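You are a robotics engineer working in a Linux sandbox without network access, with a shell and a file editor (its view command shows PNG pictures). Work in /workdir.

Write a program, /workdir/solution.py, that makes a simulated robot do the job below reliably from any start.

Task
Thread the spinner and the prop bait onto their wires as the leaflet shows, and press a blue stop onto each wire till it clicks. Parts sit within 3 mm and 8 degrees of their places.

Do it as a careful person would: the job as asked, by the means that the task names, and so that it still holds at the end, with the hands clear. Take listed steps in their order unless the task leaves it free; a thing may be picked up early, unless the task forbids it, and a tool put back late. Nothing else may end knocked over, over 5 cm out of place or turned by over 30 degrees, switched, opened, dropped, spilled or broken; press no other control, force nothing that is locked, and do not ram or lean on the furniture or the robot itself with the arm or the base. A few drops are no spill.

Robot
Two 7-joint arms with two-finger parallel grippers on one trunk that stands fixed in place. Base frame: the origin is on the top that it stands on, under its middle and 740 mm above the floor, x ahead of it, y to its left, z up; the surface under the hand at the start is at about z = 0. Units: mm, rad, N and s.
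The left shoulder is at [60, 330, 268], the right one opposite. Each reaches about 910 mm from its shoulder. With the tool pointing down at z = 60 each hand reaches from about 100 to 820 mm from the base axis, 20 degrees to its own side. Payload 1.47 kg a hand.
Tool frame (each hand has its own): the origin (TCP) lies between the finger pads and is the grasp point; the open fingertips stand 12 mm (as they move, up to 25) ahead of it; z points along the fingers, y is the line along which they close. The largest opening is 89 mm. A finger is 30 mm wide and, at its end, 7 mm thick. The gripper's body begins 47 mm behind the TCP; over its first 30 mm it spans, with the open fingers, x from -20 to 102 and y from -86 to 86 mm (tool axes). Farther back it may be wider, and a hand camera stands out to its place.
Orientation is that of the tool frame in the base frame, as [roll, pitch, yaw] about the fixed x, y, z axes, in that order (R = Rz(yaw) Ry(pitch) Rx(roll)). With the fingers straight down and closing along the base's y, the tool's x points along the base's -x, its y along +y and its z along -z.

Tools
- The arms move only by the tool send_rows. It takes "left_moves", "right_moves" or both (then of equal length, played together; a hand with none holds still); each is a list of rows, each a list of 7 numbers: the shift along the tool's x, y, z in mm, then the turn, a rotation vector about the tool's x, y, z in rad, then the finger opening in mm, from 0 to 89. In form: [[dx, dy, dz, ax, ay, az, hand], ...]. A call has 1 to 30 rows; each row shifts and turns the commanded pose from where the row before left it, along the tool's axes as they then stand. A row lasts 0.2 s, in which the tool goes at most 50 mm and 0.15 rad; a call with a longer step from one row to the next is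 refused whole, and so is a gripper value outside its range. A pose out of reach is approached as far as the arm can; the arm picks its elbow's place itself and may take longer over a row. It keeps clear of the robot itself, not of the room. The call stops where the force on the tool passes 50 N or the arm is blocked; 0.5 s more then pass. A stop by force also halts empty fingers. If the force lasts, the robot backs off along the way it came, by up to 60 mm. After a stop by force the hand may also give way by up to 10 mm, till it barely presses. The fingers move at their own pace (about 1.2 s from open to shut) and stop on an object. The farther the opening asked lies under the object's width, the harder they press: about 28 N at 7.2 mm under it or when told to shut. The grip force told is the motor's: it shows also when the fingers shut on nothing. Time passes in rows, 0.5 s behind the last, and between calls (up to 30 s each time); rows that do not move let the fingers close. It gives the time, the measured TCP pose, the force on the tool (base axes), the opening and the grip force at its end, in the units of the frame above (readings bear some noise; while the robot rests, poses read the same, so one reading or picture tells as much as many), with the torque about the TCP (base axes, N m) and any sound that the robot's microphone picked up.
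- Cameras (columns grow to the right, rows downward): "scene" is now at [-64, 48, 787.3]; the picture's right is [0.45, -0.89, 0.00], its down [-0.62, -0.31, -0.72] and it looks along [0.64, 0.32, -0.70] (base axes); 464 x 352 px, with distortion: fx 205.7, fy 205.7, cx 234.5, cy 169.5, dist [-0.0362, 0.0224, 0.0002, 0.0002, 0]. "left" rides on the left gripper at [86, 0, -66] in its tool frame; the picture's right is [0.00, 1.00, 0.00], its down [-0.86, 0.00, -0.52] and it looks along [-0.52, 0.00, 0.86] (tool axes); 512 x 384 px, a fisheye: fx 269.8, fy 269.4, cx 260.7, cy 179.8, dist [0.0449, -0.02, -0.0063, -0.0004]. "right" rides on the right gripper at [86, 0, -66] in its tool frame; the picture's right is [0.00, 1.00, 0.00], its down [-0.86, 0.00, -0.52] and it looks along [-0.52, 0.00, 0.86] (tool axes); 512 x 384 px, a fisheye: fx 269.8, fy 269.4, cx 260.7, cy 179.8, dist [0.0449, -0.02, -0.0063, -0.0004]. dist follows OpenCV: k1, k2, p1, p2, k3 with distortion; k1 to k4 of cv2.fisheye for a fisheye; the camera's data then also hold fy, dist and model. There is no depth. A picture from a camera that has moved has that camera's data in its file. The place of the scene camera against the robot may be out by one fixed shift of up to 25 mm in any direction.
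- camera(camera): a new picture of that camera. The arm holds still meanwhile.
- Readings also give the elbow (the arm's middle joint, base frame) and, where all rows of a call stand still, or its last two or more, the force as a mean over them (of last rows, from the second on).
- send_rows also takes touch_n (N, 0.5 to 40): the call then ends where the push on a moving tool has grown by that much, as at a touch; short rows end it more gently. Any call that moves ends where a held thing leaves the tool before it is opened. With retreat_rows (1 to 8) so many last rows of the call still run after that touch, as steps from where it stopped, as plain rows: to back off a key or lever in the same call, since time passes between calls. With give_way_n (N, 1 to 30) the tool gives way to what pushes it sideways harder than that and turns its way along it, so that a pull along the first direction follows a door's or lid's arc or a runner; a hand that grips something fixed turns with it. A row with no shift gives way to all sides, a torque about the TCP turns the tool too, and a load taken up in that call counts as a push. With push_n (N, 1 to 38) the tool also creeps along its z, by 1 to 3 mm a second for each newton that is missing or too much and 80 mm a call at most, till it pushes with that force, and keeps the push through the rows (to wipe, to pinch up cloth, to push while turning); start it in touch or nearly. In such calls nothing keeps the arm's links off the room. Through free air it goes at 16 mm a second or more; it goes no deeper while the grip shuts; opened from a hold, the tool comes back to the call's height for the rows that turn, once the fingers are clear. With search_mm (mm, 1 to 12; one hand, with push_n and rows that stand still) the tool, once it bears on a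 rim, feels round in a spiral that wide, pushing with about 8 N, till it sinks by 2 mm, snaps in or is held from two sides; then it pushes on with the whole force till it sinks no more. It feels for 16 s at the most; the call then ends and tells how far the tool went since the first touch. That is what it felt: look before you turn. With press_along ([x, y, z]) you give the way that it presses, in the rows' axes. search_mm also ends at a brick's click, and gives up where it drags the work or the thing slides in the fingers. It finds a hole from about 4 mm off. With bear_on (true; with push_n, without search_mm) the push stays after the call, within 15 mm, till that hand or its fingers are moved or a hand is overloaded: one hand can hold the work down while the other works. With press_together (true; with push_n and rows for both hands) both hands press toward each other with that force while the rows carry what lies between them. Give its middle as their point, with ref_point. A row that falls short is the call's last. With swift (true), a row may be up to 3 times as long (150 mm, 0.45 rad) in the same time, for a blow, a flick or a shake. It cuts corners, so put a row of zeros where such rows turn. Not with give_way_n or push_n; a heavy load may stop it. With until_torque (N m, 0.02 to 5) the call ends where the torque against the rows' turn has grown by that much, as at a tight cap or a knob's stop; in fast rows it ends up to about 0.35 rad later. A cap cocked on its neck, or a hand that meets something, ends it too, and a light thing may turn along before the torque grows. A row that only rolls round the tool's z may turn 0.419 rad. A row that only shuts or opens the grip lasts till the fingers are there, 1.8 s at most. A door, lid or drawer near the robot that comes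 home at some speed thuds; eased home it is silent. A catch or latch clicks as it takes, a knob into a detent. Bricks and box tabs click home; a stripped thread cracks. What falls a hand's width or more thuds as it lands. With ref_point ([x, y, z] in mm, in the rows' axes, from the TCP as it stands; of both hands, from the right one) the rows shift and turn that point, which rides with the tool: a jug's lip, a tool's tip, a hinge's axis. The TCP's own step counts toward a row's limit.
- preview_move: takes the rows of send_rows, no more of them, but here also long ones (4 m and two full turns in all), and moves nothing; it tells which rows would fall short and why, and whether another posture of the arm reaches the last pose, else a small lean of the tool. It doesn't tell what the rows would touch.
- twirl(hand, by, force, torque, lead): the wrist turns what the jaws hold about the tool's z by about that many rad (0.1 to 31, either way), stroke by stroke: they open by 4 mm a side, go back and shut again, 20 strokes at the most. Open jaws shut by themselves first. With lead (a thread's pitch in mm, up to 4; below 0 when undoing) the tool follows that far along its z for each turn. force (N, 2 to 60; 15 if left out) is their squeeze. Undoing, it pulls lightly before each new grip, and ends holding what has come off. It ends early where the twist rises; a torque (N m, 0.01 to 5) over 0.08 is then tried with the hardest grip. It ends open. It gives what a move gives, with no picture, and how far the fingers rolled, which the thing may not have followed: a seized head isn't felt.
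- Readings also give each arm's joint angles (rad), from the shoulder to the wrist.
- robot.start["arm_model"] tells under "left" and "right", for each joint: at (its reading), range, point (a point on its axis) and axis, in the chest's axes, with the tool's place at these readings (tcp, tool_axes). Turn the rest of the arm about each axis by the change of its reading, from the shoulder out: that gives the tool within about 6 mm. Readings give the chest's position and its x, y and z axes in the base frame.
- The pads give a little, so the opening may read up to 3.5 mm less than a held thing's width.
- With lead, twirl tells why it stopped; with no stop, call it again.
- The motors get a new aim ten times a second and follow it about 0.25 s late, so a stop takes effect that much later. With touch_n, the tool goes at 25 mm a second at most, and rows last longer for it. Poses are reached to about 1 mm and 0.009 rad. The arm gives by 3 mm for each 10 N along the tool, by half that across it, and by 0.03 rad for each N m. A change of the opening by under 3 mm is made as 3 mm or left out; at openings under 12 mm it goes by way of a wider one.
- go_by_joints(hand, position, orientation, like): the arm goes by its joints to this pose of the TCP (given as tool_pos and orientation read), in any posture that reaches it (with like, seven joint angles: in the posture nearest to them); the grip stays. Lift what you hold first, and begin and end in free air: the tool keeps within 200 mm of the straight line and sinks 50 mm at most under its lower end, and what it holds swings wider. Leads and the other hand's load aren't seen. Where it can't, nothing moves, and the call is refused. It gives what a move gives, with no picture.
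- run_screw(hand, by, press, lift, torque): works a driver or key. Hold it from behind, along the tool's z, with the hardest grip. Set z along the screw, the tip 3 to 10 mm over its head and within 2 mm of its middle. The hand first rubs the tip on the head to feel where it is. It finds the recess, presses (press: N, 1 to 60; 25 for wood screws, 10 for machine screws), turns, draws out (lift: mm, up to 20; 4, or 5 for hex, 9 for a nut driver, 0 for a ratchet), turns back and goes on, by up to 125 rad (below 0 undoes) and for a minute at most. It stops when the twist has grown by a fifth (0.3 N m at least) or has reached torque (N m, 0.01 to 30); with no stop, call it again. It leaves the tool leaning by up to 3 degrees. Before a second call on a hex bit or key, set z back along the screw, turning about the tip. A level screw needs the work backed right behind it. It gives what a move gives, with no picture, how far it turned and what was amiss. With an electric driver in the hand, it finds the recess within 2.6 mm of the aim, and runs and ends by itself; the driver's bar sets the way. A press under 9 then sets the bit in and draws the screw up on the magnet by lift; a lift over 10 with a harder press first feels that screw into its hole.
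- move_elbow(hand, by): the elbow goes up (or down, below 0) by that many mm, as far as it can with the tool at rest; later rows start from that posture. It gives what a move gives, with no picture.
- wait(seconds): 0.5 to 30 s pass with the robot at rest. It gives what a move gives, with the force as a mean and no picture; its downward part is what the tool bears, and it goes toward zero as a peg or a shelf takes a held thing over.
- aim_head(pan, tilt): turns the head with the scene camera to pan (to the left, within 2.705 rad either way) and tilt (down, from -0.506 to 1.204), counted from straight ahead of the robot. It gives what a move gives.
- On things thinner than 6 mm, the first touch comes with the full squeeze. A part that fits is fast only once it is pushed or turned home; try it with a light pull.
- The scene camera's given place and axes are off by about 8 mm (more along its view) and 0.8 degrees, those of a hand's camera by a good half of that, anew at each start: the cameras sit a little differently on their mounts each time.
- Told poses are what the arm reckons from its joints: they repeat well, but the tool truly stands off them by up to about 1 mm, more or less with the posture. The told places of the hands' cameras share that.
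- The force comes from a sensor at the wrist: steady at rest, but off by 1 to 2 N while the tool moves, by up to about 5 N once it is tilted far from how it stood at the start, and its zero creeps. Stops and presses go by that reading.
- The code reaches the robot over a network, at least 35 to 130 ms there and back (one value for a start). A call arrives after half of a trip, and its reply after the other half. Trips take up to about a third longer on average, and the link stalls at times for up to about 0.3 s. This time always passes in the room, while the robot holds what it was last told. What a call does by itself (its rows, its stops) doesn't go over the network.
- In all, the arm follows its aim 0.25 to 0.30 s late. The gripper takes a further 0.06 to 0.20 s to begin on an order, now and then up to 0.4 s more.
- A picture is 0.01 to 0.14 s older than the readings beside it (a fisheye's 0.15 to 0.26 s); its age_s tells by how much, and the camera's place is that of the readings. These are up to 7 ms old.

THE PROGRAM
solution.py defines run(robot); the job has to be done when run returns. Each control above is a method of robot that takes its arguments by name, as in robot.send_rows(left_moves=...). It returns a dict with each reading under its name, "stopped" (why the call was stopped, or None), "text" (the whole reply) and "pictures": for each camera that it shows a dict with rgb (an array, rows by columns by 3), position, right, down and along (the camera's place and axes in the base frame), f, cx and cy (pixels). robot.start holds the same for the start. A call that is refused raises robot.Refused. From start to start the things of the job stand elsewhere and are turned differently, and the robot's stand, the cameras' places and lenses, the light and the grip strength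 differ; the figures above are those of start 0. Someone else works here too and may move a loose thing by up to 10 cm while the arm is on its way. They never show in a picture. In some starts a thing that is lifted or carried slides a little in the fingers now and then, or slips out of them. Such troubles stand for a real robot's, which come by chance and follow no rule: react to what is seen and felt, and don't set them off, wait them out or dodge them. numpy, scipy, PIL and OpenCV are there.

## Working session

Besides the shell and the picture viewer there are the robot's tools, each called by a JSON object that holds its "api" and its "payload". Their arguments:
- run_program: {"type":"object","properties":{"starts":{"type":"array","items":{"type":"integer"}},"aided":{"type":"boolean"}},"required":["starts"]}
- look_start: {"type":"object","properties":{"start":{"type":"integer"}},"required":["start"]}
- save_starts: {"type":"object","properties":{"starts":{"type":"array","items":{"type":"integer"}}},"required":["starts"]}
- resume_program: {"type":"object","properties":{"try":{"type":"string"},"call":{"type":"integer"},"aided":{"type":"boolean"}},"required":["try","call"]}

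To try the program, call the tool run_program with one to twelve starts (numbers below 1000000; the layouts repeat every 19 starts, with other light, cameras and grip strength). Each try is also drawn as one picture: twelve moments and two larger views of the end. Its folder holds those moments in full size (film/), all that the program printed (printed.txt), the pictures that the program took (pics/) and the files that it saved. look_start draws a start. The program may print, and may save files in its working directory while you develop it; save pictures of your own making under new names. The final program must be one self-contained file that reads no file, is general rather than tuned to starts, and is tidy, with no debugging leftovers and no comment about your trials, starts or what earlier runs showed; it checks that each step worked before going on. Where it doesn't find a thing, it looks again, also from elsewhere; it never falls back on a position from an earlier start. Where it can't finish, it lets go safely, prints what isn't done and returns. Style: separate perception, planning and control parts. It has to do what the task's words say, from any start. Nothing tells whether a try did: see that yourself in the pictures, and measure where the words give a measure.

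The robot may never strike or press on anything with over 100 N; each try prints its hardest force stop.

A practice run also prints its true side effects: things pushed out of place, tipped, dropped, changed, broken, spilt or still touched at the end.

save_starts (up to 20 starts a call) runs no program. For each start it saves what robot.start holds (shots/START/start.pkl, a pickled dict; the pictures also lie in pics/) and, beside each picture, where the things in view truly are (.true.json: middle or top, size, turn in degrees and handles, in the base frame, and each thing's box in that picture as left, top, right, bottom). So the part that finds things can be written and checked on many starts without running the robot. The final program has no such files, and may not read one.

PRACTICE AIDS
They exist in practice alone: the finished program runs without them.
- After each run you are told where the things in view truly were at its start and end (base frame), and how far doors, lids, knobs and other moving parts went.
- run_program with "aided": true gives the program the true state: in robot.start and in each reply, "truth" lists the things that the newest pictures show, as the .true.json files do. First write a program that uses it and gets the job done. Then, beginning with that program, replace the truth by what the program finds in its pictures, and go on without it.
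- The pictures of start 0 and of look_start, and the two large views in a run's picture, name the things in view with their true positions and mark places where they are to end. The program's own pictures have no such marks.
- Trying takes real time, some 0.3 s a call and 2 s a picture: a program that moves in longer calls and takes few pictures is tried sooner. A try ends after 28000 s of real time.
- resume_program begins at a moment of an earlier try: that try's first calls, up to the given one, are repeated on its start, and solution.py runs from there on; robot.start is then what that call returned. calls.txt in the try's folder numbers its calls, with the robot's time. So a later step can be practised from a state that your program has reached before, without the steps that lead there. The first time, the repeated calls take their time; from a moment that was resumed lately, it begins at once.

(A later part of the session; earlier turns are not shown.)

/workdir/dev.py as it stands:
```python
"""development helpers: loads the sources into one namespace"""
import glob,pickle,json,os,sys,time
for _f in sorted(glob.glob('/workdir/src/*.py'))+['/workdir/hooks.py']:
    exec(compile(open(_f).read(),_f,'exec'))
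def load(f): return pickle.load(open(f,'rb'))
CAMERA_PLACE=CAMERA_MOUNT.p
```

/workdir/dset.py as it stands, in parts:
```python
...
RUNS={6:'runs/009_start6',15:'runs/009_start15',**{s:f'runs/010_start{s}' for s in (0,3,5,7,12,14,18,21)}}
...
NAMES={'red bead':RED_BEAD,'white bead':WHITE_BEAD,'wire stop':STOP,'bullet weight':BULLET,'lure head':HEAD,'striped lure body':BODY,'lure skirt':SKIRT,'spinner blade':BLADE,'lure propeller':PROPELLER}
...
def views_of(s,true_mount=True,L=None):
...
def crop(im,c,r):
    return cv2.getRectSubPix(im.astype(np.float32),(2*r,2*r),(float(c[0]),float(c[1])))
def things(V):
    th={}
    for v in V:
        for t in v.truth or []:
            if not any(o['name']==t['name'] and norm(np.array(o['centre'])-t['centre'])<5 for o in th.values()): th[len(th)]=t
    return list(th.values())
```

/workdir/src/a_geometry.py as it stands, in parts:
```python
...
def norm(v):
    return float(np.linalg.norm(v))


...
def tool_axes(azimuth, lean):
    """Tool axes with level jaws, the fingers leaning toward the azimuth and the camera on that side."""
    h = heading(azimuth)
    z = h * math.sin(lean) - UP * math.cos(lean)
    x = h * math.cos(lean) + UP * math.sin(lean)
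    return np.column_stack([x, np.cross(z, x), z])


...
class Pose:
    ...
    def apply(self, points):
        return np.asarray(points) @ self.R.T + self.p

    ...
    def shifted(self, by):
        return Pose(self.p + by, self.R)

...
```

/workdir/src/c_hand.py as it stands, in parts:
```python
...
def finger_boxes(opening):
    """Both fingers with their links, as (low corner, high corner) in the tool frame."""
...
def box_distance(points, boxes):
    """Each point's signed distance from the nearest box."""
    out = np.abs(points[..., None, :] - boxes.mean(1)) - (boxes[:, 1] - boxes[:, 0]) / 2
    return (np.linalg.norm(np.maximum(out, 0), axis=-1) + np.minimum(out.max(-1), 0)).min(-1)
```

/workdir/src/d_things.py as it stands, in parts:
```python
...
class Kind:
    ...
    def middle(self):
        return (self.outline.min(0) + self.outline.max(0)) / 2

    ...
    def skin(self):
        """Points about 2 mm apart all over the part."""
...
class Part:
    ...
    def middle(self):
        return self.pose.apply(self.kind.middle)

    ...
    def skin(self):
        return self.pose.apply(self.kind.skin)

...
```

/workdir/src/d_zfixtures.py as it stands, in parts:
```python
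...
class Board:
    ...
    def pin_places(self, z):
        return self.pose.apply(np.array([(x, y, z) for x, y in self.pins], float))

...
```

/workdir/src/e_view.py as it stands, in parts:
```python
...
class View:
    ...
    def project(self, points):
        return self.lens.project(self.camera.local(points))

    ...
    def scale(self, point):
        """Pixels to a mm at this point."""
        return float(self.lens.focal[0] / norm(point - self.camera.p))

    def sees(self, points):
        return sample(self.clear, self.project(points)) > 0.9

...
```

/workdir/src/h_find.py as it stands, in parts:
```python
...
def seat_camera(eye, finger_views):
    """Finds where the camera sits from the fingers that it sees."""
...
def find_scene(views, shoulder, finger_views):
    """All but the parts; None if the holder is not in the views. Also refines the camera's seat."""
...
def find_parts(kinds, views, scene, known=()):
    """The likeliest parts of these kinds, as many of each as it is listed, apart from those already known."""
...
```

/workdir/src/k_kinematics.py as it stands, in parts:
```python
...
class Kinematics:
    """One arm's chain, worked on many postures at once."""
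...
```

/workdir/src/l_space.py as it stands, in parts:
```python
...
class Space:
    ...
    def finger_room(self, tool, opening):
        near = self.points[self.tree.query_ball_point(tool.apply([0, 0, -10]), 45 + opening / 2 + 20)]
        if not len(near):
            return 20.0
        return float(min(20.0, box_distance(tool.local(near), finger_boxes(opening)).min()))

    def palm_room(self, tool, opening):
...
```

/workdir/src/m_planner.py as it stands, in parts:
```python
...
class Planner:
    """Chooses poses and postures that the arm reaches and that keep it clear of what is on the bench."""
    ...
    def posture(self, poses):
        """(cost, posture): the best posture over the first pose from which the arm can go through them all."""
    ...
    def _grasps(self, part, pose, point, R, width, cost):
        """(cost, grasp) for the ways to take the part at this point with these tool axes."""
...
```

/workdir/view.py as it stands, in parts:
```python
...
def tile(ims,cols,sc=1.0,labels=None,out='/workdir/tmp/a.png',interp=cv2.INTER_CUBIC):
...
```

```bash
cd /workdir && cat src/p_arm.py src/q_job.py; cat tmp/pl1.py; cat dset.py view.py
```

```text
# ======================================================================================
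# Control
# ======================================================================================

def reading_pose(reading, hand):
    return Pose(np.array(reading[hand + "_tool_pos"], float),
                Rotation.from_euler("xyz", reading[hand + "_orientation"]).as_matrix())


class Arm:
    """One arm with its gripper and camera. It keeps track of the commanded pose, on which all rows build."""

    def __init__(self, robot, hand):
        self.robot, self.hand, self.reading = robot, hand, robot.start
        chest = Pose(np.array(self.reading["chest position"]), np.array(self.reading["chest axes"]).T)
        self.kinematics = Kinematics(self.reading["arm_model"][hand], chest)
        self.eye = Eye()
        self.aim = self.pose
        self.asked_opening = min(89.0, self.opening)
        self.heard = []

    @property
    def pose(self):
        return reading_pose(self.reading, self.hand)

    @property
    def joints(self):
        return np.array(self.reading[self.hand + "_joint angles"])

    @property
    def force(self):
        return np.array(self.reading[self.hand + "_force"])

    @property
    def opening(self):
        return float(self.reading[self.hand + "_opening"])

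    def _note(self, reading):
        self.reading = reading
        if reading.get("heard"):
            self.heard.append(str(reading["heard"]))
            DBG('heard', reading["heard"])

    def move(self, *goals, step=45.0, opening=None, rest=0, **guard):
        """Goes through the goals along straight lines, then rests for so many rows. True if it got there."""
        if opening is not None:
            self.asked_opening = float(np.clip(opening, 0, 89))
        rows, last = [], self.aim
        for start, goal in zip((self.aim,) + goals, goals):
            distance, angle = start.gap(goal)
            count = max(1, math.ceil(distance / step), math.ceil(angle / 0.13))
            for pose in (start.toward(goal, (i + 1) / count) for i in range(count)):
                change, last = last.inverse() @ pose, pose
                rows.append([float(x) for x in (*change.p, *rotvec_of(change.R), self.asked_opening)])
        rows += [[0.0] * 6 + [self.asked_opening]] * rest
        for first in range(0, len(rows), 30):
            self._note(self.robot.send_rows(**{self.hand + "_moves": rows[first:first + 30]}, **guard))
            if self.reading["stopped"]:
                break
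        distance, angle = self.pose.gap(last)
        gave_way = "give_way_n" in guard
        arrived = not self.reading["stopped"] and (gave_way or (distance < 3 and angle < 0.04))
        self.aim = last if arrived and not gave_way else Pose(self.pose.p, last.R if angle < 0.015 else self.pose.R)
        DBG('short', round(distance, 1), round(angle, 2), self.reading["stopped"]) if not arrived and not guard else 0
        return arrived

    def shift(self, by, **how):
        return self.move(self.aim.shifted(by), **how)

    def place(self, goal, step=10.0):
        """Moves, and then makes up for what the arm falls short."""
        arrived = self.move(goal, step=step, rest=2)
        for _ in range(2):
            miss = goal.apply([-10, 0, 20]) - self.pose.apply([-10, 0, 20])
            if not arrived or norm(miss) < 0.55:
                break
            arrived = self.shift(miss, rest=2)
        return arrived

    def grip(self, opening):
        self.move(self.aim, opening=opening)

    def swing(self, goal, posture):
        """Goes by the joints. True if it got there."""
        try:
            self._note(self.robot.go_by_joints(
                hand=self.hand, position=[float(x) for x in goal.p], like=[float(x) for x in posture],
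                orientation=[float(x) for x in Rotation.from_matrix(goal.R).as_euler("xyz")]))
        except self.robot.Refused:
            DBG('refused', goal.p, posture, self.joints)
            return False
        distance, angle = self.pose.gap(goal)
        arrived = distance < 4 and angle < 0.04
        self.aim = goal if arrived else self.pose
        DBG('swing off', distance, angle, posture, self.joints) if not arrived or np.abs(posture - self.joints).max() > 0.4 else 0
        return arrived

    def look(self):
        """A view from where the arm rests."""
        picture = self.robot.camera(camera=self.hand)["pictures"][self.hand]
        view = View(picture, self.pose, self.opening, self.eye)
        DBG_VIEW(view)
        return view


class Unfinished(Exception):
    """A step that could not be done."""


# Camera places for the survey, as distance and bearing from the left shoulder, with the hand's azimuth.
SURVEY = ((535, 21, 20), (715, 22, 25), (785, 11, 15), (660, 3, 5), (510, 0, 0), (525, -18, -15), (395, -24, -45),
          (340, 5, -45))
SURVEY_HEIGHT = 340.0


class Job:
    def __init__(self, robot):
        self.robot = robot
        self.arm = Arm(robot, "left")
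        self.scene = None
        self.steps_left = list(STEPS)

    def planner(self, but=None):
        return Planner(self.arm.kinematics, self.scene, self.arm.joints, but)

    # ---- getting about ----

    def park_other_arm(self):
        other = Arm(self.robot, "right")
        x, y, _ = other.kinematics.shoulder + [270, 130, 0]
        high = raised(other.pose, 350.0)
        other.move(high, Pose(np.array([x, y, high.p[2]]), high.R))

    def rise(self):
        if self.arm.aim.p[2] < TRAVEL_HEIGHT - 2:
            self.arm.move(raised(self.arm.aim))

    def travel(self, pose, posture):
        """Goes up, and over to travelling height above the pose. True if it got there."""
        arm, goal = self.arm, raised(pose)
        self.rise()
        if np.abs(posture - arm.joints).max() < 0.25 and arm.move(goal):
            return True
        if self.planner().swing_is_clear(posture) and arm.swing(goal, posture):
            return True
        DBG('travel by rows')
        arm.move(goal)
        if np.abs(posture - arm.joints).max() > 0.5:
            arm.move(raised(arm.aim, TRAVEL_HEIGHT + 70))
            arm.swing(raised(goal, TRAVEL_HEIGHT + 70), posture)
        return arm.move(goal)

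    def view_from(self, pose):
        self.arm.move(pose, rest=2)
        return self.arm.look()

    def views_of(self, place, directions, distance):
        """Views of a place along each of the (azimuth, slant) directions that the arm can manage."""
        views = []
        for azimuth, slant in directions:
            stroke = self.planner().viewing(place, azimuth, slant, distance)
            if stroke and self.travel(stroke.poses[0], stroke.posture):
                views.append(self.view_from(stroke.poses[0]))
        return views

    # ---- looking round ----

    def survey_views(self, sway=0.0):
        """Views straight down over all of the bench that the arm reaches; a sway moves them all."""
        arm, poses = self.arm, []
        for distance, bearing, azimuth in SURVEY:
            R = tool_axes(math.radians(azimuth) + 2 * sway, CAMERA_PITCH)
            camera = arm.kinematics.shoulder * [1, 1, 0] + distance * heading(math.radians(bearing) + 0.4 * sway)
            poses.append(Pose(camera + SURVEY_HEIGHT * UP - R @ CAMERA_MOUNT.p, R))
        self.rise()
        arm.move(raised(poses[0]), opening=0)
        return [self.view_from(pose) for pose in poses]

    def first_survey(self):
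        """Finds out how the camera sits, and what is where."""
        arm, views, finger_views = self.arm, [], []
        for sway in (0.0, 0.2, -0.15):
            views += self.survey_views(sway)
            if not finger_views:
                arm.eye.balance(views)
                finger_views = self.finger_views(views)
                seat_camera(arm.eye, finger_views)
                views = [view.afresh() for view in views]
            self.scene = find_scene(views, arm.kinematics.shoulder, finger_views)
            if self.scene:
                self.scene.loose = find_parts([kind for kind, _ in STEPS], views, self.scene)
                DBG_SCENE(self)
                return
        raise Unfinished("the wire holder was not found")

    def finger_views(self, survey):
        """Views of the fingers at three openings, from where the survey showed them against the lightest ground."""
        lightest = max(survey, key=lambda view: np.percentile(view.grey[190:300, 130:390][
            view.clear[190:300, 130:390] > 0], 15))
        self.arm.move(lightest.tool)
        views = []
        for opening in (25, 55, 89):
            self.arm.grip(opening)
            self.arm.move(rest=1)
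            views.append(self.arm.look())
        return views

    def look_for(self, kind, views):
        """Adds a part of this kind to the scene, if the views show one that it does not have."""
        found = find_parts([kind], views, self.scene, self.scene.loose) if views else []
        self.scene.loose += found
        DBG('look for', kind.name, [(part.middle, part.axis) for part in found])
        return found[0] if found else None

    def search(self, kind, near=None):
        """Looks for a part round where it was, and then all over the bench."""
        part = None
        if near is not None:
            radial = azimuth_of(near - self.arm.kinematics.shoulder)
            self.arm.move(raised(self.arm.aim), opening=0)
            views = self.views_of(near, [(radial + 1.0, 0.25), (radial - 1.0, 0.25), (radial, 0.35)], SURVEY_HEIGHT)
            part = self.look_for(kind, views)
        for sway in (0.0, 0.2, -0.15):
            if part is None:
                views = self.survey_views(sway)
                self.follow_holder(views)
                self.scene.loose = find_parts([kind for kind, _ in self.steps_left], views, self.scene)
                part = next((part for part in self.scene.loose if part.kind is kind), None)
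        return part

    def follow_holder(self, views):
        """Brings the holder's place up to date. True if the views show it."""
        holder = find_holder_again(self.scene, views)
        DBG('holder', holder and (holder.pose.p - self.scene.holder.pose.p).round(1), holder and round(math.degrees(wrap(holder.yaw - self.scene.holder.yaw)), 1))
        if holder:
            self.scene.holder = holder
        return holder is not None

    # ---- picking ----

    def choose(self, kind):
        """Of the loose parts of a kind, the one that is easiest to take."""
        shoulder = self.arm.kinematics.shoulder
        parts = [part for part in self.scene.loose if part.kind is kind]
        return min(parts, key=lambda part: 300 * (not part.upright) + abs(norm((part.middle - shoulder)[:2]) - 560),
                   default=None)

    def renew(self, part, views):
        """Puts what the views show of a part in its place in the scene; None if it has gone from there."""
        seen = find_again(part, views, self.scene)
        self.scene.loose = [other for other in self.scene.loose if other is not part] + ([seen] if seen else [])
        return seen

    def reach_for(self, part, wire):
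        """Brings the hand over the part. Gives the part as last seen, and the grasp if the hand is ready for it."""
        arm, views, slanted = self.arm, [], False
        for _ in range(4):
            grasp = self.planner(part).grasp(part, wire)
            if views and grasp and arm.aim.gap(grasp.hover)[0] < 14 and arm.aim.gap(grasp.hover)[1] < 0.15:
                return part, grasp
            DBG_GRASP(self, part, grasp)
            if grasp is None:
                return part, None
            if not self.travel(grasp.hover, grasp.posture):
                continue
            arm.move(arm.aim, opening=grasp.opening) if abs(arm.opening - grasp.opening) > 25 else None
            arm.move(grasp.aside, opening=grasp.opening, rest=2)
            views += [arm.look(), self.view_from(grasp.hover)]
            seen = self.renew(part, views)
            if seen is None:
                return self.look_for(part.kind, views[-2:]) or self.search(part.kind, part.middle), None
            part = seen
        return part, None

    def holds(self, grasp):
        return -4.0 < self.arm.opening - grasp.width < 3.0

    def take(self, part, grasp):
        """Closes on the part and lifts it. Gives its pose in the tool frame, or None if the hand has not got it."""
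        arm = self.arm
        if abs(arm.opening - grasp.opening) > 2:
            arm.grip(grasp.opening)
        arm.place(grasp.hover.toward(grasp.tool, 0.3))
        aim = arm.aim.shifted(grasp.tool.p - grasp.hover.toward(grasp.tool, 0.3).p)
        if not arm.move(aim, step=4.0, touch_n=4):
            DBG('touched', arm.pose.p - grasp.tool.p, arm.force)
            if arm.pose.p[2] > grasp.tool.p[2] + 3.5:
                arm.move(grasp.hover, step=10)
                return None
            arm.shift(1.5 * UP)
        arm.grip(0)
        held = arm.pose.inverse() @ grasp.tool @ grasp.held
        held = replace(held, p=held.p - held.apply(part.kind.grip_height * UP) * [0, 1, 0])
        DBG('closed', arm.opening, arm.pose.p - grasp.tool.p)
        if self.holds(grasp):
            arm.move(grasp.hover, step=10, rest=2)
        if not self.holds(grasp):
            arm.grip(grasp.opening)
            arm.move(grasp.hover, step=10)
            return None
        self.scene.loose.remove(part)
        return find_in_hand(part.kind, held, arm.look(), self.scene) or held

    # ---- threading ----

    def line_up(self, kind, held, grasp, wire):
        """Brings the part over its wire by what the camera shows of both. Gives (held, plan), or None."""
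        arm = self.arm
        for _ in range(3):
            plan = self.planner().threading(kind, held, grasp.opening, wire)[0]
            if plan is None:
                raise Unfinished("the arm finds no way onto the wire")
            DBG('thread plan', round(math.degrees(azimuth_of(facing(plan.lookouts[0])))), round(math.degrees(wrap(plan.yaw - self.scene.holder.yaw))), plan.lowest, plan.posture.round(1))
            close = arm.aim.gap(plan.lookouts[0])[0] < 130 and arm.aim.gap(plan.lookouts[0])[1] < 0.1
            if not (close and arm.aim.p[2] > plan.lookouts[0].p[2] - 5 or self.travel(plan.lookouts[0], plan.posture)):
                continue
            views = [self.view_from(pose) for pose in plan.lookouts]
            if not self.holds(grasp):
                return None
            for view in views:
                held = find_in_hand(kind, held, view, self.scene) or held
            before = self.scene.holder
            if not self.follow_holder(views) and not self.follow_holder(self.wide_views_of_holder()):
                raise Unfinished("the wire holder was not found again")
            distance, angle = before.pose.gap(self.scene.holder.pose)
            if distance < 5 and angle < 0.06 and arm.aim.gap(plan.lookouts[1])[0] < 5:
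                return held, replace(plan, yaw=plan.yaw + wrap(self.scene.holder.yaw - before.yaw))
        raise Unfinished("the hand did not get over the wire")

    def wide_views_of_holder(self):
        place = self.scene.holder.pose.p
        radial = azimuth_of(place - self.arm.kinematics.shoulder)
        return self.views_of(place, [(radial + 1.0, 0.25), (radial - 1.0, 0.25), (radial, 0.35)], SURVEY_HEIGHT + 50)

    def foot_height(self, held):
        return (self.arm.pose @ held).p[2]

    def lower(self, held, to, step):
        """Lets the part's foot down to a height, giving way sideways. True if nothing stopped it."""
        for _ in range(4):
            before = self.foot_height(held)
            if self.arm.shift((to - before) * UP, step=step, touch_n=6, give_way_n=1):
                return True
            DBG('  stopped at', round(self.foot_height(held), 1), self.arm.force)
            if before - self.foot_height(held) < 0.8:
                break
            step = 1.0
        return False

    def feels_wire(self):
        """Whether a small step along the jaws' line meets the wire, as it does only within the bore."""
        arm = self.arm
        arm.move(rest=2)
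        start, along = arm.aim, arm.aim.R[:, 1]
        for side in (1, -1):
            before = arm.force
            arm.move(start.shifted(2.6 * side * along), step=1.3, rest=2)
            push = (before - arm.force) @ along * side
            arm.move(start, rest=2)
            DBG('  feel', round(push, 1))
            if push > 1.3:
                return True
        return False

    def enter(self, kind, held, plan, wire, offset):
        """One try at getting the wire into the bore. Leaves the part on the wire (True) or over it."""
        arm, holder = self.arm, self.scene.holder
        over = self.planner().over_wires(kind, held, wire, plan.yaw).shifted(offset)
        start = holding(held, holder.on_wire(wire, wire.tip + 6), plan.yaw).shifted(offset)
        arm.move(over)
        if arm.place(start):
            DBG_TRUTH(self, kind, held, wire)
            passed = self.lower(held, max(plan.lowest + 2 * (kind is not STOP), wire.tip - 14) - 2 * (kind is STOP), 1.0)
            DBG('enter', passed, ((arm.pose @ held).p - holder.on_wire(wire, wire.tip)).round(1), arm.force)
            if not passed:
                arm.shift(1.5 * UP)
            if (passed or self.foot_height(held) < wire.tip - 2) and self.feels_wire():
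                return True
        arm.shift((over.p[2] - arm.aim.p[2]) * UP, step=8)
        return False

    def thread(self, kind, held, grasp, wire):
        """Threads a held part and lets go of it. False if the part was lost on the way."""
        arm = self.arm
        for offsets in THREADING_OFFSETS:
            lined_up = self.line_up(kind, held, grasp, wire)
            if lined_up is None:
                return False
            held, plan = lined_up
            ahead = facing(arm.aim)
            if any(self.enter(kind, held, plan, wire, x * ahead + y * np.cross(UP, ahead)) for x, y in offsets):
                break
        else:
            raise Unfinished("the wire did not go into the bore")
        seat = wire.tip - STOP_DEPTH if kind is STOP else self.scene.stack_top(wire)
        if kind is not STOP:
            self.lower(held, plan.lowest + 3, 4.0)
            if plan.lowest < seat + 1:
                self.arm.shift((seat - 3 - self.foot_height(held)) * UP, step=1.0, touch_n=3, give_way_n=1)
        DBG('seated', round(self.foot_height(held) - seat, 1), arm.force)
        arm.grip(grasp.opening)
        self.scene.stacks[wire].append(Part(kind, Pose(np.array([wire.offset, 0, seat]),
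                                                       turn(UP * (plan.yaw - self.scene.holder.yaw)))))
        arm.shift((wire.tip + 8 - self.foot_height(held)) * UP, step=15)
        return True

    def press_stop(self, wire):
        """Presses the stop with the shut fingertips until it clicks."""
        arm = self.arm
        for _ in range(3):
            stroke = self.planner().pressing(wire)
            arm.move(raised(arm.aim), opening=0)
            if stroke is None or not self.travel(stroke.poses[0], stroke.posture):
                continue
            before = self.scene.holder
            if not self.follow_holder([self.view_from(pose) for pose in stroke.poses[:2]]):
                self.follow_holder(self.wide_views_of_holder())
                continue
            if before.pose.gap(self.scene.holder.pose)[0] > 15:
                continue
            top = self.scene.holder.on_wire(wire, wire.tip - STOP_DEPTH + STOP.height + tip_reach(0))
            arm.move(stroke.poses[2])
            arm.place(Pose(top + 9 * UP, arm.aim.R))
            arm.heard.clear()
            free = arm.force[2]
            arm.shift(-14 * UP, step=1.0, touch_n=5)
            DBG('press touch', arm.pose.p - top, arm.force)
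            for _ in range(8):
                if arm.heard or arm.force[2] - free > 30 or arm.pose.p[2] < top[2] - 4:
                    break
                arm.aim = arm.aim.shifted(0 * UP)
                arm.shift(-1.5 * UP, rest=2)
                DBG('press', arm.pose.p - top, arm.force)
            clicked = any("snap" in sound or "click" in sound for sound in arm.heard)
            arm.shift(30 * UP, step=10)
            if clicked:
                return
        raise Unfinished("the stop did not click")

    # ---- the steps ----

    def do_step(self, kind, wire):
        part = self.choose(kind) or self.search(kind)
        for _ in range(10):
            if part is None:
                raise Unfinished("the part was not found")
            part, grasp = self.reach_for(part, wire)
            held = grasp and self.take(part, grasp)
            if not held:
                continue
            if self.thread(kind, held, grasp, wire):
                if kind is STOP:
                    self.press_stop(wire)
                return
            DBG('LOST')
            part = self.search(kind, part.middle)
        raise Unfinished("the part could not be brought to its wire")

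    def run(self):
        try:
            self.park_other_arm()
            self.first_survey()
            while self.steps_left:
                DBG('=====', self.steps_left[0][0].name, self.steps_left[0][1].name, self.arm.reading["time"])
                self.do_step(*self.steps_left[0])
                self.steps_left.pop(0)
            print("Both lures are threaded, and both stops clicked.")
        except Unfinished as reason:
            left = ", ".join(f"{kind.name} on the {wire.name}" for kind, wire in self.steps_left)
            print(f"Not done: {left}. Stopped because {reason}.")
        self.rise()


THREADING_OFFSETS = (((0, 0),), ((0, 0), (2.5, 0), (-2.5, 0)), ((0, 2.5), (0, -2.5), (4.5, 0), (-4.5, 0)),
                     ((3, 3), (-3, 3), (-3, -3), (3, -3)))


def run(robot):
    Job(robot).run()
exec(open('/workdir/dset.py').read()); STATE['echo']=1
import pickle
def scene_of(s):
    A=views_of(s); A[0].eye.mount=CAMERA_MOUNT; F=A[:3]; V=A[3:11]; seat_camera(A[0].eye,F)
    sc=find_scene(V,None,F); STATE['echo']=0; sc.loose=find_parts([k for k,w in STEPS],V,sc); STATE['echo']=1
    return sc
for s in map(int,sys.argv[1:]):
    sc=scene_of(s); d=load(f'shots/{s%19}/start.pkl'); K=Kinematics(d['arm_model']['left'],Pose(np.array(d['chest position']),np.array(d['chest axes']).T)); q=np.array(d['left_joint angles'])
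    print('start',s,round(math.degrees(sc.holder.yaw)))
    for kind,wire in STEPS:
        p=[p for p in sc.loose if p.kind is kind][0]; t0=time.time(); g=Planner(K,sc,q,p).grasp(p,wire); print('%14s'%kind.name,end=' '); DBG_GRASP(None,p,g); sc.loose.remove(p)
        if g:
            t1=time.time(); q=g.posture; th,c=Planner(K,sc,q).threading(kind,g.held,g.opening,wire); print('        az',round(math.degrees(azimuth_of(facing(th.lookouts[0])))),'yaw',round(math.degrees(wrap(th.yaw-sc.holder.yaw))),'above seat',round(th.lowest-sc.stack_top(wire)),round(c,1),th.posture,round(t1-t0,1),round(time.time()-t1,1),Planner(K,sc,q).swing_is_clear(th.posture)); q=th.posture
        sc.stacks[wire].append(Part(kind,Pose(np.array([wire.offset,0,sc.stack_top(wire)]),np.eye(3))))
exec(open('/workdir/view.py').read())
np.set_printoptions(precision=3,suppress=True,linewidth=200)
RUNS={6:'runs/009_start6',15:'runs/009_start15',**{s:f'runs/010_start{s}' for s in (0,3,5,7,12,14,18,21)}}
def logof(s): return load('/workdir/'+RUNS[s]+'/log.pkl')
def cam(p): return Lens(np.array([p['f'],p['fy']]),np.array([p['cx'],p['cy']]),np.array(p['dist'])),Pose(np.array(p['position']),np.column_stack([p['right'],p['down'],p['along']]))
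MO=load('/workdir/tmp/mounts2.pkl')
def delta(s): return Pose(MO[s][:3],turn(MO[s][3:]/1000))
NAMES={'red bead':RED_BEAD,'white bead':WHITE_BEAD,'wire stop':STOP,'bullet weight':BULLET,'lure head':HEAD,'striped lure body':BODY,'lure skirt':SKIRT,'spinner blade':BLADE,'lure propeller':PROPELLER}
def true_pose(t):
    k=NAMES[t['name']]; R=turn(UP*math.radians(t['yaw']))
    if k is BLADE: R=R@turn([0,-math.radians(t['tilt']),0])
    c=np.array(t['centre'])
    if t['tilt']==0: c[2]=t['foot_top_z'][0]+k.height/2
    return Pose(c-R@k.middle,R)

def told_pose(picture):
    axes = np.column_stack([picture["right"], picture["down"], picture["along"]])
    return Pose(np.array(picture["position"], float), Rotation.from_matrix(axes).as_matrix())
def tp(r): return Pose(np.array(r['left_tool_pos']),Rotation.from_euler('xyz',r['left_orientation']).as_matrix())
MO1=load('/workdir/tmp/mounts.pkl')
def views_of(s,true_mount=True,L=None):
    L=L or logof(s); M=[tp(e['reading']).inverse()@told_pose(e['pic']) for e in L]
    told=Pose(np.median([m.p for m in M],0),Rotation.from_matrix([m.R for m in M]).mean().as_matrix())
    x=MO1[s][0] if s==5 else MO.get(s)
    eye=Eye(told@Pose(x[:3],turn(x[3:]/1000)) if true_mount and x is not None else CAMERA_MOUNT); V=[]
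    for e in L:
        v=View(e['pic'],told_pose(e['pic'])@told.inverse(),e['reading']['left_opening'],eye); v.tag=e['tag']; v.truth=e['truth']; V.append(v)
    eye.balance([v for v in V if v.tag[0]=='survey'] or V)
    return V
def crop(im,c,r):
    return cv2.getRectSubPix(im.astype(np.float32),(2*r,2*r),(float(c[0]),float(c[1])))
def things(V):
    th={}
    for v in V:
        for t in v.truth or []:
            if not any(o['name']==t['name'] and norm(np.array(o['centre'])-t['centre'])<5 for o in th.values()): th[len(th)]=t
    return list(th.values())
exec(open('/workdir/dev.py').read())
def tile(ims,cols,sc=1.0,labels=None,out='/workdir/tmp/a.png',interp=cv2.INTER_CUBIC):
    ims=[np.dstack([i]*3) if i.ndim==2 else i for i in ims]
    ims=[cv2.resize(np.ascontiguousarray(np.clip(i,0,255).astype(np.uint8)),None,fx=sc,fy=sc,interpolation=interp) if sc!=1 else np.clip(i,0,255).astype(np.uint8) for i in ims]
    h=max(i.shape[0] for i in ims);w=max(i.shape[1] for i in ims); rows=(len(ims)+cols-1)//cols
    M=np.zeros((rows*h,cols*w,3),np.uint8)
    for k,i in enumerate(ims):
        M[k//cols*h:k//cols*h+i.shape[0],k%cols*w:k%cols*w+i.shape[1]]=i
        if labels: cv2.putText(M,str(labels[k]),(k%cols*w+3,k//cols*h+13),0,0.42,(255,255,0),1)
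    cv2.imwrite(out,M[...,::-1])
```

```bash
cd /workdir && cat > tmp/pl2.py <<'EOF'
exec(open('/workdir/dset.py').read()); STATE['echo']=1
def scene_of(s):
    A=views_of(s); A[0].eye.mount=CAMERA_MOUNT; F=A[:3]; V=A[3:11]; seat_camera(A[0].eye,F)
    sc=find_scene(V,None,F); STATE['echo']=0; sc.loose=find_parts([k for k,w in STEPS],V,sc); STATE['echo']=1
    return sc
s=int(sys.argv[1])
sc=scene_of(s); d=load(f'shots/{s%19}/start.pkl'); K=Kinematics(d['arm_model']['left'],Pose(np.array(d['chest position']),np.array(d['chest axes']).T)); q=np.array(d['left_joint angles'])
part=[p for p in sc.loose if p.kind is BLADE][0]; kind=BLADE
print(part.pose, part.skin[:,2].min())
P=Planner(K,sc,q,part)
for spin,lean in itertools.product((0,math.pi),np.radians((10, 22, 34, 46, 58, 70, 80, 90, 100))):
    pose=part.pose
    for c,g in P._grasps(part,pose,pose.apply(kind.grip_height*UP),pose.R@tool_axes(spin,lean),kind.grip_width,4*abs(lean-BORE_LEAN)):
        own=g.held.apply(kind.skin)
        print(round(spin,1),round(math.degrees(lean)),'tl',round(math.degrees(math.asin(g.tool.R[2,0]))),round(c,1),g.held.apply(6*UP),g.opening,'room',round(P.space.finger_room(g.tool,g.opening),1),round(P.space.palm_room(g.tool,g.opening),1),'own',round(box_distance(own,finger_boxes(g.width+2)).min(),1),'post',P.posture((g.tool.shifted(35*UP),g.tool))[1] is not None)
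EOF
python tmp/pl2.py 3
```

```text
Pose(p=array([793.925, 406.669,  20.781]), R=array([[ 0.86 ,  0.422, -0.286],
       [-0.449,  0.893, -0.033],
       [ 0.242,  0.156,  0.958]])) 11.999999999999998
0 10 tl 24 4.2 [-8.     0.    17.828] 24.5 room 2.6 20.0 own -2.5 post True
0 10 tl 24 4.7 [-10.      0.     17.828] 24.5 room 2.8 20.0 own -2.5 post True
0 10 tl 24 4.6 [-4.     0.    18.867] 24.5 room 0.8 20.0 own -1.9 post True
0 10 tl 24 4.9 [-8.     0.    17.828] 17.5 room 3.6 20.0 own -2.5 post True
0 10 tl 24 5.4 [-10.      0.     17.828] 17.5 room 4.3 20.0 own -2.5 post True
0 10 tl 24 5.1 [-4.   -0.   18.26] 17.5 room 0.8 20.0 own -2.1 post True
0 22 tl 36 3.5 [-8.    -0.    17.828] 24.5 room -0.2 20.0 own -1.2 post True
0 22 tl 36 4.0 [-10.      0.     17.828] 24.5 room 1.8 20.0 own -1.2 post True
0 22 tl 36 4.3 [-4.    -0.    20.554] 24.5 room -4.2 20.0 own -0.4 post True
0 22 tl 36 4.2 [-8.    -0.    17.828] 17.5 room -0.2 20.0 own -1.2 post True
0 22 tl 36 4.7 [-10.      0.     17.828] 17.5 room 1.8 20.0 own -1.2 post True
0 22 tl 36 4.8 [-4.     0.    19.868] 17.5 room -0.9 20.0 own -0.7 post True
0 34 tl 47 2.8 [-8.     0.    17.828] 24.5 room -4.4 20.0 own -0.9 post True
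0 34 tl 47 3.2 [-10.      0.     17.828] 24.5 room -3.3 20.0 own -0.9 post True
0 34 tl 47 3.5 [-8.     0.    17.828] 17.5 room -0.9 20.0 own -0.9 post True
0 34 tl 47 3.9 [-10.      0.     17.828] 17.5 room -0.9 20.0 own -0.9 post True
0 34 tl 47 4.5 [-4.    0.   21.38] 17.5 room -0.9 16.2 own 0.7 post True
0 46 tl 59 2.0 [-8.     0.    17.828] 24.5 room -4.4 5.5 own -0.3 post True
0 46 tl 59 2.5 [-10.      0.     17.828] 24.5 room -4.4 7.5 own -0.3 post True
0 46 tl 59 2.7 [-8.     0.    17.828] 17.5 room -0.9 5.5 own -0.3 post True
0 46 tl 59 3.2 [-10.      0.     17.828] 17.5 room -0.9 7.5 own -0.3 post True
3.1 10 tl -4 4.5 [-8.    -0.    17.828] 24.5 room -3.5 20.0 own 0.8 post False
3.1 10 tl -4 5.0 [-10.      0.     17.828] 24.5 room -4.4 20.0 own 0.8 post False
3.1 10 tl -4 4.6 [-4.    -0.    17.828] 24.5 room 0.5 20.0 own -1.2 post False
3.1 10 tl -4 4.8 [ 8.    -0.    17.828] 24.5 room 4.8 20.0 own -3.4 post False
3.1 10 tl -4 5.2 [-8.    -0.    17.828] 17.5 room -0.9 20.0 own 0.8 post False
3.1 10 tl -4 5.7 [-10.      0.     17.828] 17.5 room -0.9 20.0 own 0.8 post False
3.1 10 tl -4 5.3 [-4.    -0.    17.828] 17.5 room 0.5 20.0 own -1.2 post False
3.1 10 tl -4 5.5 [ 8.    -0.    17.828] 17.5 room 5.3 20.0 own -3.4 post False
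3.1 22 tl 8 3.8 [-8.     0.    17.828] 24.5 room -1.2 20.0 own 0.4 post False
3.1 22 tl 8 4.2 [-10.      0.     17.828] 24.5 room -2.8 20.0 own 0.8 post False
3.1 22 tl 8 3.9 [-4.    -0.    17.828] 24.5 room 2.6 20.0 own -1.2 post False
3.1 22 tl 8 4.1 [ 8.     0.    17.958] 24.5 room 2.5 20.0 own -3.4 post False
3.1 22 tl 8 4.5 [-8.     0.    17.828] 17.5 room -0.1 20.0 own 0.4 post False
3.1 22 tl 8 4.9 [-10.      0.     17.828] 17.5 room -0.9 20.0 own 0.8 post False
3.1 22 tl 8 4.6 [-4.    -0.    17.828] 17.5 room 2.9 20.0 own -1.2 post False
3.1 22 tl 8 4.8 [ 8.     0.    17.828] 17.5 room 2.6 20.0 own -3.4 post False
3.1 34 tl 20 3.4 [-8.     0.    17.828] 24.5 room 0.3 19.9 own -0.1 post False
3.1 34 tl 20 3.9 [-10.      0.     17.828] 24.5 room -1.1 20.0 own 0.8 post False
3.1 34 tl 20 3.6 [-4.     0.    18.227] 24.5 room 2.4 16.3 own -1.3 post False
3.1 34 tl 20 4.1 [-8.     0.    17.828] 17.5 room 0.8 19.9 own -0.1 post False
3.1 34 tl 20 4.6 [-10.      0.     17.828] 17.5 room 0.1 20.0 own 0.8 post False
3.1 34 tl 20 4.2 [-4.     0.    17.828] 17.5 room 2.4 16.2 own -1.3 post False
3.1 34 tl 20 5.5 [ 8.     0.    21.968] 17.5 room 2.4 5.7 own -3.4 post False
3.1 46 tl 31 3.2 [-8.    -0.    17.828] 24.5 room 2.5 -2.1 own -0.4 post False
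3.1 46 tl 31 3.6 [-10.      0.     17.828] 24.5 room 0.8 -0.4 own 0.4 post False
3.1 46 tl 31 3.8 [-4.    -0.    19.956] 24.5 room 2.3 -5.2 own -1.9 post False
3.1 46 tl 31 3.9 [-8.    -0.    17.828] 17.5 room 2.7 -2.1 own -0.4 post False
3.1 46 tl 31 4.3 [-10.      0.     17.828] 17.5 room 0.8 -0.4 own 0.4 post False
3.1 46 tl 31 4.3 [-4.     0.    19.304] 17.5 room 2.3 -5.2 own -1.9 post False
3.1 58 tl 43 4.5 [-8.    -0.    17.828] 24.5 room 2.5 -26.4 own -1.2 post False
3.1 58 tl 43 4.9 [-10.     -0.     17.828] 24.5 room 2.6 -24.7 own -0.4 post False
3.1 58 tl 43 5.5 [-4.     0.    21.608] 24.5 room 2.5 -29.4 own -2.5 post False
3.1 58 tl 43 5.2 [-8.    -0.    17.828] 17.5 room 2.7 -26.4 own -1.2 post False
3.1 58 tl 43 5.6 [-10.     -0.     17.828] 17.5 room 3.9 -24.7 own -0.4 post False
3.1 58 tl 43 6.0 [-4.    0.   20.84] 17.5 room 2.2 -28.9 own -2.5 post False
3.1 70 tl 55 5.7 [-8.     0.    17.828] 24.5 room 2.6 -42.4 own -1.9 post False
3.1 70 tl 55 6.2 [-10.     -0.     17.828] 24.5 room 2.6 -42.9 own -1.2 post False
3.1 70 tl 55 6.4 [-8.     0.    17.828] 17.5 room 2.8 -42.4 own -1.9 post False
3.1 70 tl 55 6.9 [-10.     -0.     17.828] 17.5 room 4.5 -42.9 own -1.2 post False
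3.1 80 tl 64 6.7 [-8.    -0.    17.828] 24.5 room -5.0 -37.0 own -2.5 post False
3.1 80 tl 64 7.1 [-10.      0.     17.828] 24.5 room -3.0 -39.0 own -1.9 post False
3.1 80 tl 64 7.4 [-8.    -0.    17.828] 17.5 room -2.8 -37.0 own -2.5 post False
3.1 80 tl 64 7.8 [-10.      0.     17.828] 17.5 room 0.0 -39.0 own -1.9 post False
```

```bash
cd /workdir && cat >> tmp/pl2.py <<'EOF'
print('pins',[ (b.pin_places(0)[:,:2]-part.middle[:2]).round().tolist() for b in sc.boards],[b.pin_top for b in sc.boards])
print('others',[(p.kind.name,(p.middle-part.middle).round().tolist()) for p in sc.loose if norm(p.middle-part.middle)<90])
A=views_of(s); ims=[]
for t in things(A):
    if 'blade' in t['name']: print(t)
for v in A:
    if v.sees(part.middle) and v.scale(part.middle)>0.7:
        c=v.project(part.middle); r=int(50*v.scale(part.middle)); im=cv2.resize(crop(v.raw,c,r),(300,300),interpolation=cv2.INTER_CUBIC); ims.append(im)
tile(ims,4)
EOF
python tmp/pl2.py 3 | tail -4
```

```text
3.1 80 tl 64 7.8 [-10.      0.     17.828] 17.5 room 0.0 -39.0 own -1.9 post False
pins [[[-472.0, -72.0], [-504.0, -122.0], [-313.0, -172.0], [-345.0, -223.0], [-432.0, -132.0], [-380.0, -165.0]], [[-129.0, 167.0], [-172.0, 125.0], [-98.0, 110.0], [-41.0, 78.0], [-83.0, 35.0], [4.0, 32.0], [-39.0, -10.0]]] [28.0, 42.0]
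others [('spinner blade', [0.0, 0.0, 0.0]), ('bullet weight', [85.0, 25.0, -8.0])]
{'name': 'spinner blade', 'centre': [807.0, 401.0, 16.0], 'size': [40.0, 25.0, 30.0], 'yaw': -27.0, 'tilt': 18, 'foot_top_z': [-6.0, 38.0]}
```

View /workdir/tmp/a.png

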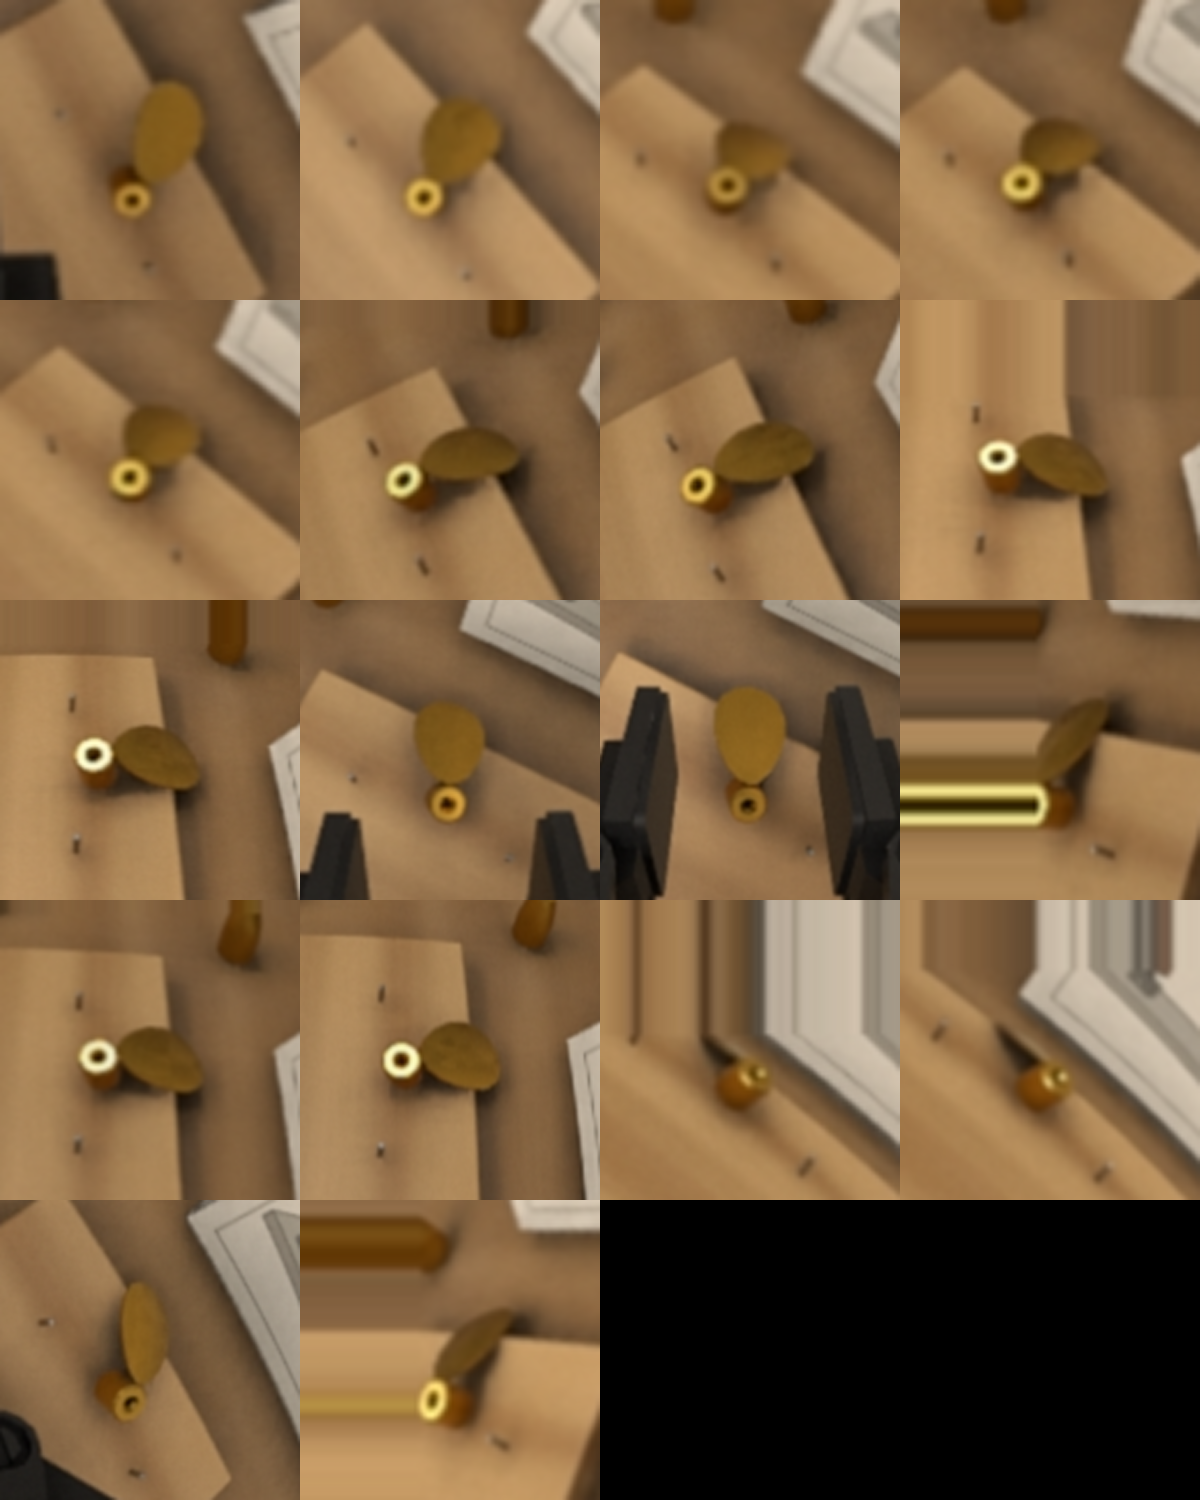

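```bash
cd /workdir && cat > tmp/pin1.py <<'EOF'
exec(open('/workdir/dset.py').read()); STATE['echo']=0
best={}
SC={}
for s in RUNS:
    A=views_of(s); F=A[:3]; V=A[3:11]
    try: sc=find_scene(V,None,F)
    except Exception as e: print(s,e); continue
    if sc is None: continue
    T=things(A)
    for b in sc.boards:
        for i,p in enumerate(b.pin_places(12)):
            if any(norm((np.array(t['centre'])-p)[:2])<22 for t in T if t['name'] in NAMES): continue
            for v in A:
                if v.sees(np.array([p,p+30*UP])).all():
                    L=norm(v.project(p+30*UP)-v.project(p))
                    best.setdefault((len(b.pins),i),[]).append((L,s,v,p))
ims=[];lab=[]
for k in sorted(best):
    seen=set()
    for L,s,v,p in sorted(best[k],key=lambda e:-e[0]):
        if s in seen: continue
        seen.add(s)
        c=v.project(p+12*UP); r=int(30*v.scale(p)); im=cv2.resize(crop(v.raw,c,r),(200,200),interpolation=cv2.INTER_CUBIC)
        for z in (0,5,16,30):
            u=(v.project(p+z*UP)-c)*100/r+100; cv2.circle(im,(int(u[0])+14,int(u[1])),1,(0,255,255),-1)
        ims.append(im); lab.append(f'{k} s{s}')
        if len(seen)==2: break
tile(ims,6,1,lab)
EOF
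python tmp/pin1.py; grep -h -A12 '"name": "[a-z ]*board' shots/3/pics/*scene.true.json | head -60
```

```text
{"time_s": 0.0, "things": [{"name": "wire holder", "centre": [568.0, 380.0, 88.0], "size": [180.0, 80.0, 176.0], "yaw": 171.0, "tilt": 0, "foot_top_z": [0.0, 176.0], "box": [260, 112, 298, 156]}, {"name": "lure skirt", "centre": [694.0, 271.0, 21.0], "size": [26.0, 23.0, 42.0], "yaw": -8.0, "tilt": 0, "foot_top_z": [0.0, 42.0], "box": [309, 133, 315, 142]}, {"name": "bullet weight", "centre": [892.0, 425.0, 14.0], "size": [16.0, 14.0, 27.0], "yaw": 169.0, "tilt": 0, "foot_top_z": [0.0, 27.0]}, {"name": "red bead", "centre": [689.0, 325.0, 7.0], "size": [15.0, 13.0, 14.0], "yaw": 15.0, "tilt": 0, "foot_top_z": [0.0, 14.0]}, {"name": "spinner blade", "centre": [807.0, 401.0, 16.0], "size": [40.0, 25.0, 30.0], "yaw": -27.0, "tilt": 18, "foot_top_z": [-6.0, 38.0]}, {"name": "white bead", "centre": [648.0, 215.0, 7.0], "size": [15.0, 13.0, 14.0], "yaw": 39.0, "tilt": 0, "foot_top_z": [0.0, 14.0]}, {"name": "lure propeller", "centre": [371.0, 269.0, 26.0], "size": [54.0, 12.0, 12.0], "yaw": -122.0, "tilt": 0, "foot_top_z": [20.0, 32.0], "box": [271, 172, 278, 183]}, {"name": "white bead", "centre": [716.0, 353.0, 7.0], "size": [15.0, 13.0, 14.0], "yaw": 9.0, "tilt": 0, "foot_top_z": [0.0, 14.0]}, {"name": "striped lure body", "centre": [338.0, 286.0, 36.0], "size": [26.0, 26.0, 48.0], "yaw": 142.0, "tilt": 0, "foot_top_z": [12.0, 60.0], "box": [263, 174, 270, 183]}, {"name": "red bead", "centre": [610.0, 580.0, 7.0], "size": [15.0, 13.0, 14.0], "yaw": 158.0, "tilt": 180, "foot_top_z": [0.0, 14.0]}, {"name": "lure head", "centre": [838.0, 521.0, 13.0], "size": [25.0, 25.0, 25.0], "yaw": 152.0, "tilt": 0, "foot_top_z": [0.0, 25.0]}, {"name": "lure propeller", "centre":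 [425.0, 236.0, 26.0], "size": [54.0, 12.0, 12.0], "yaw": -122.0, "tilt": 0, "foot_top_z": [20.0, 32.0], "box": [285, 170, 291, 180]}, {"name": "wire stop", "centre": [620.0, 661.0, 7.0], "size": [12.0, 12.0, 14.0], "yaw": -17.0, "tilt": 0, "foot_top_z": [0.0, 14.0]}, {"name": "wire stop", "centre": [612.0, 227.0, 7.0], "size": [12.0, 12.0, 14.0], "yaw": 93.0, "tilt": 0, "foot_top_z": [0.0, 14.0]}, {"name": "blue t-shirt", "centre": [241.0, 24.0, 30.0], "corners": [[152.0, 106.0, 13.0], [189.0, -58.0, 2.0], [338.0, -29.0, 7.0], [352.0, 76.0, 10.0]], "top_z": 99.0, "own_corners": [[345.0, 79.0, 3.0], [204.0, 67.0, 2.0], [205.0, 47.0, 14.0], [321.0, -2.0, 1.0]], "lies_open": 0.19, "neck": [176.0, -1.0, 5.0], "box": [273, 211, 338, 271]}, {"name": "lure parts board", "centre": [399.0, 252.0, 14.0], "size": [125.0, 250.0, 28.0], "yaw": -122.0, "tilt": 0, "foot_top_z": [0.0, 28.0], "box": [255, 160, 314, 198]}]}
```

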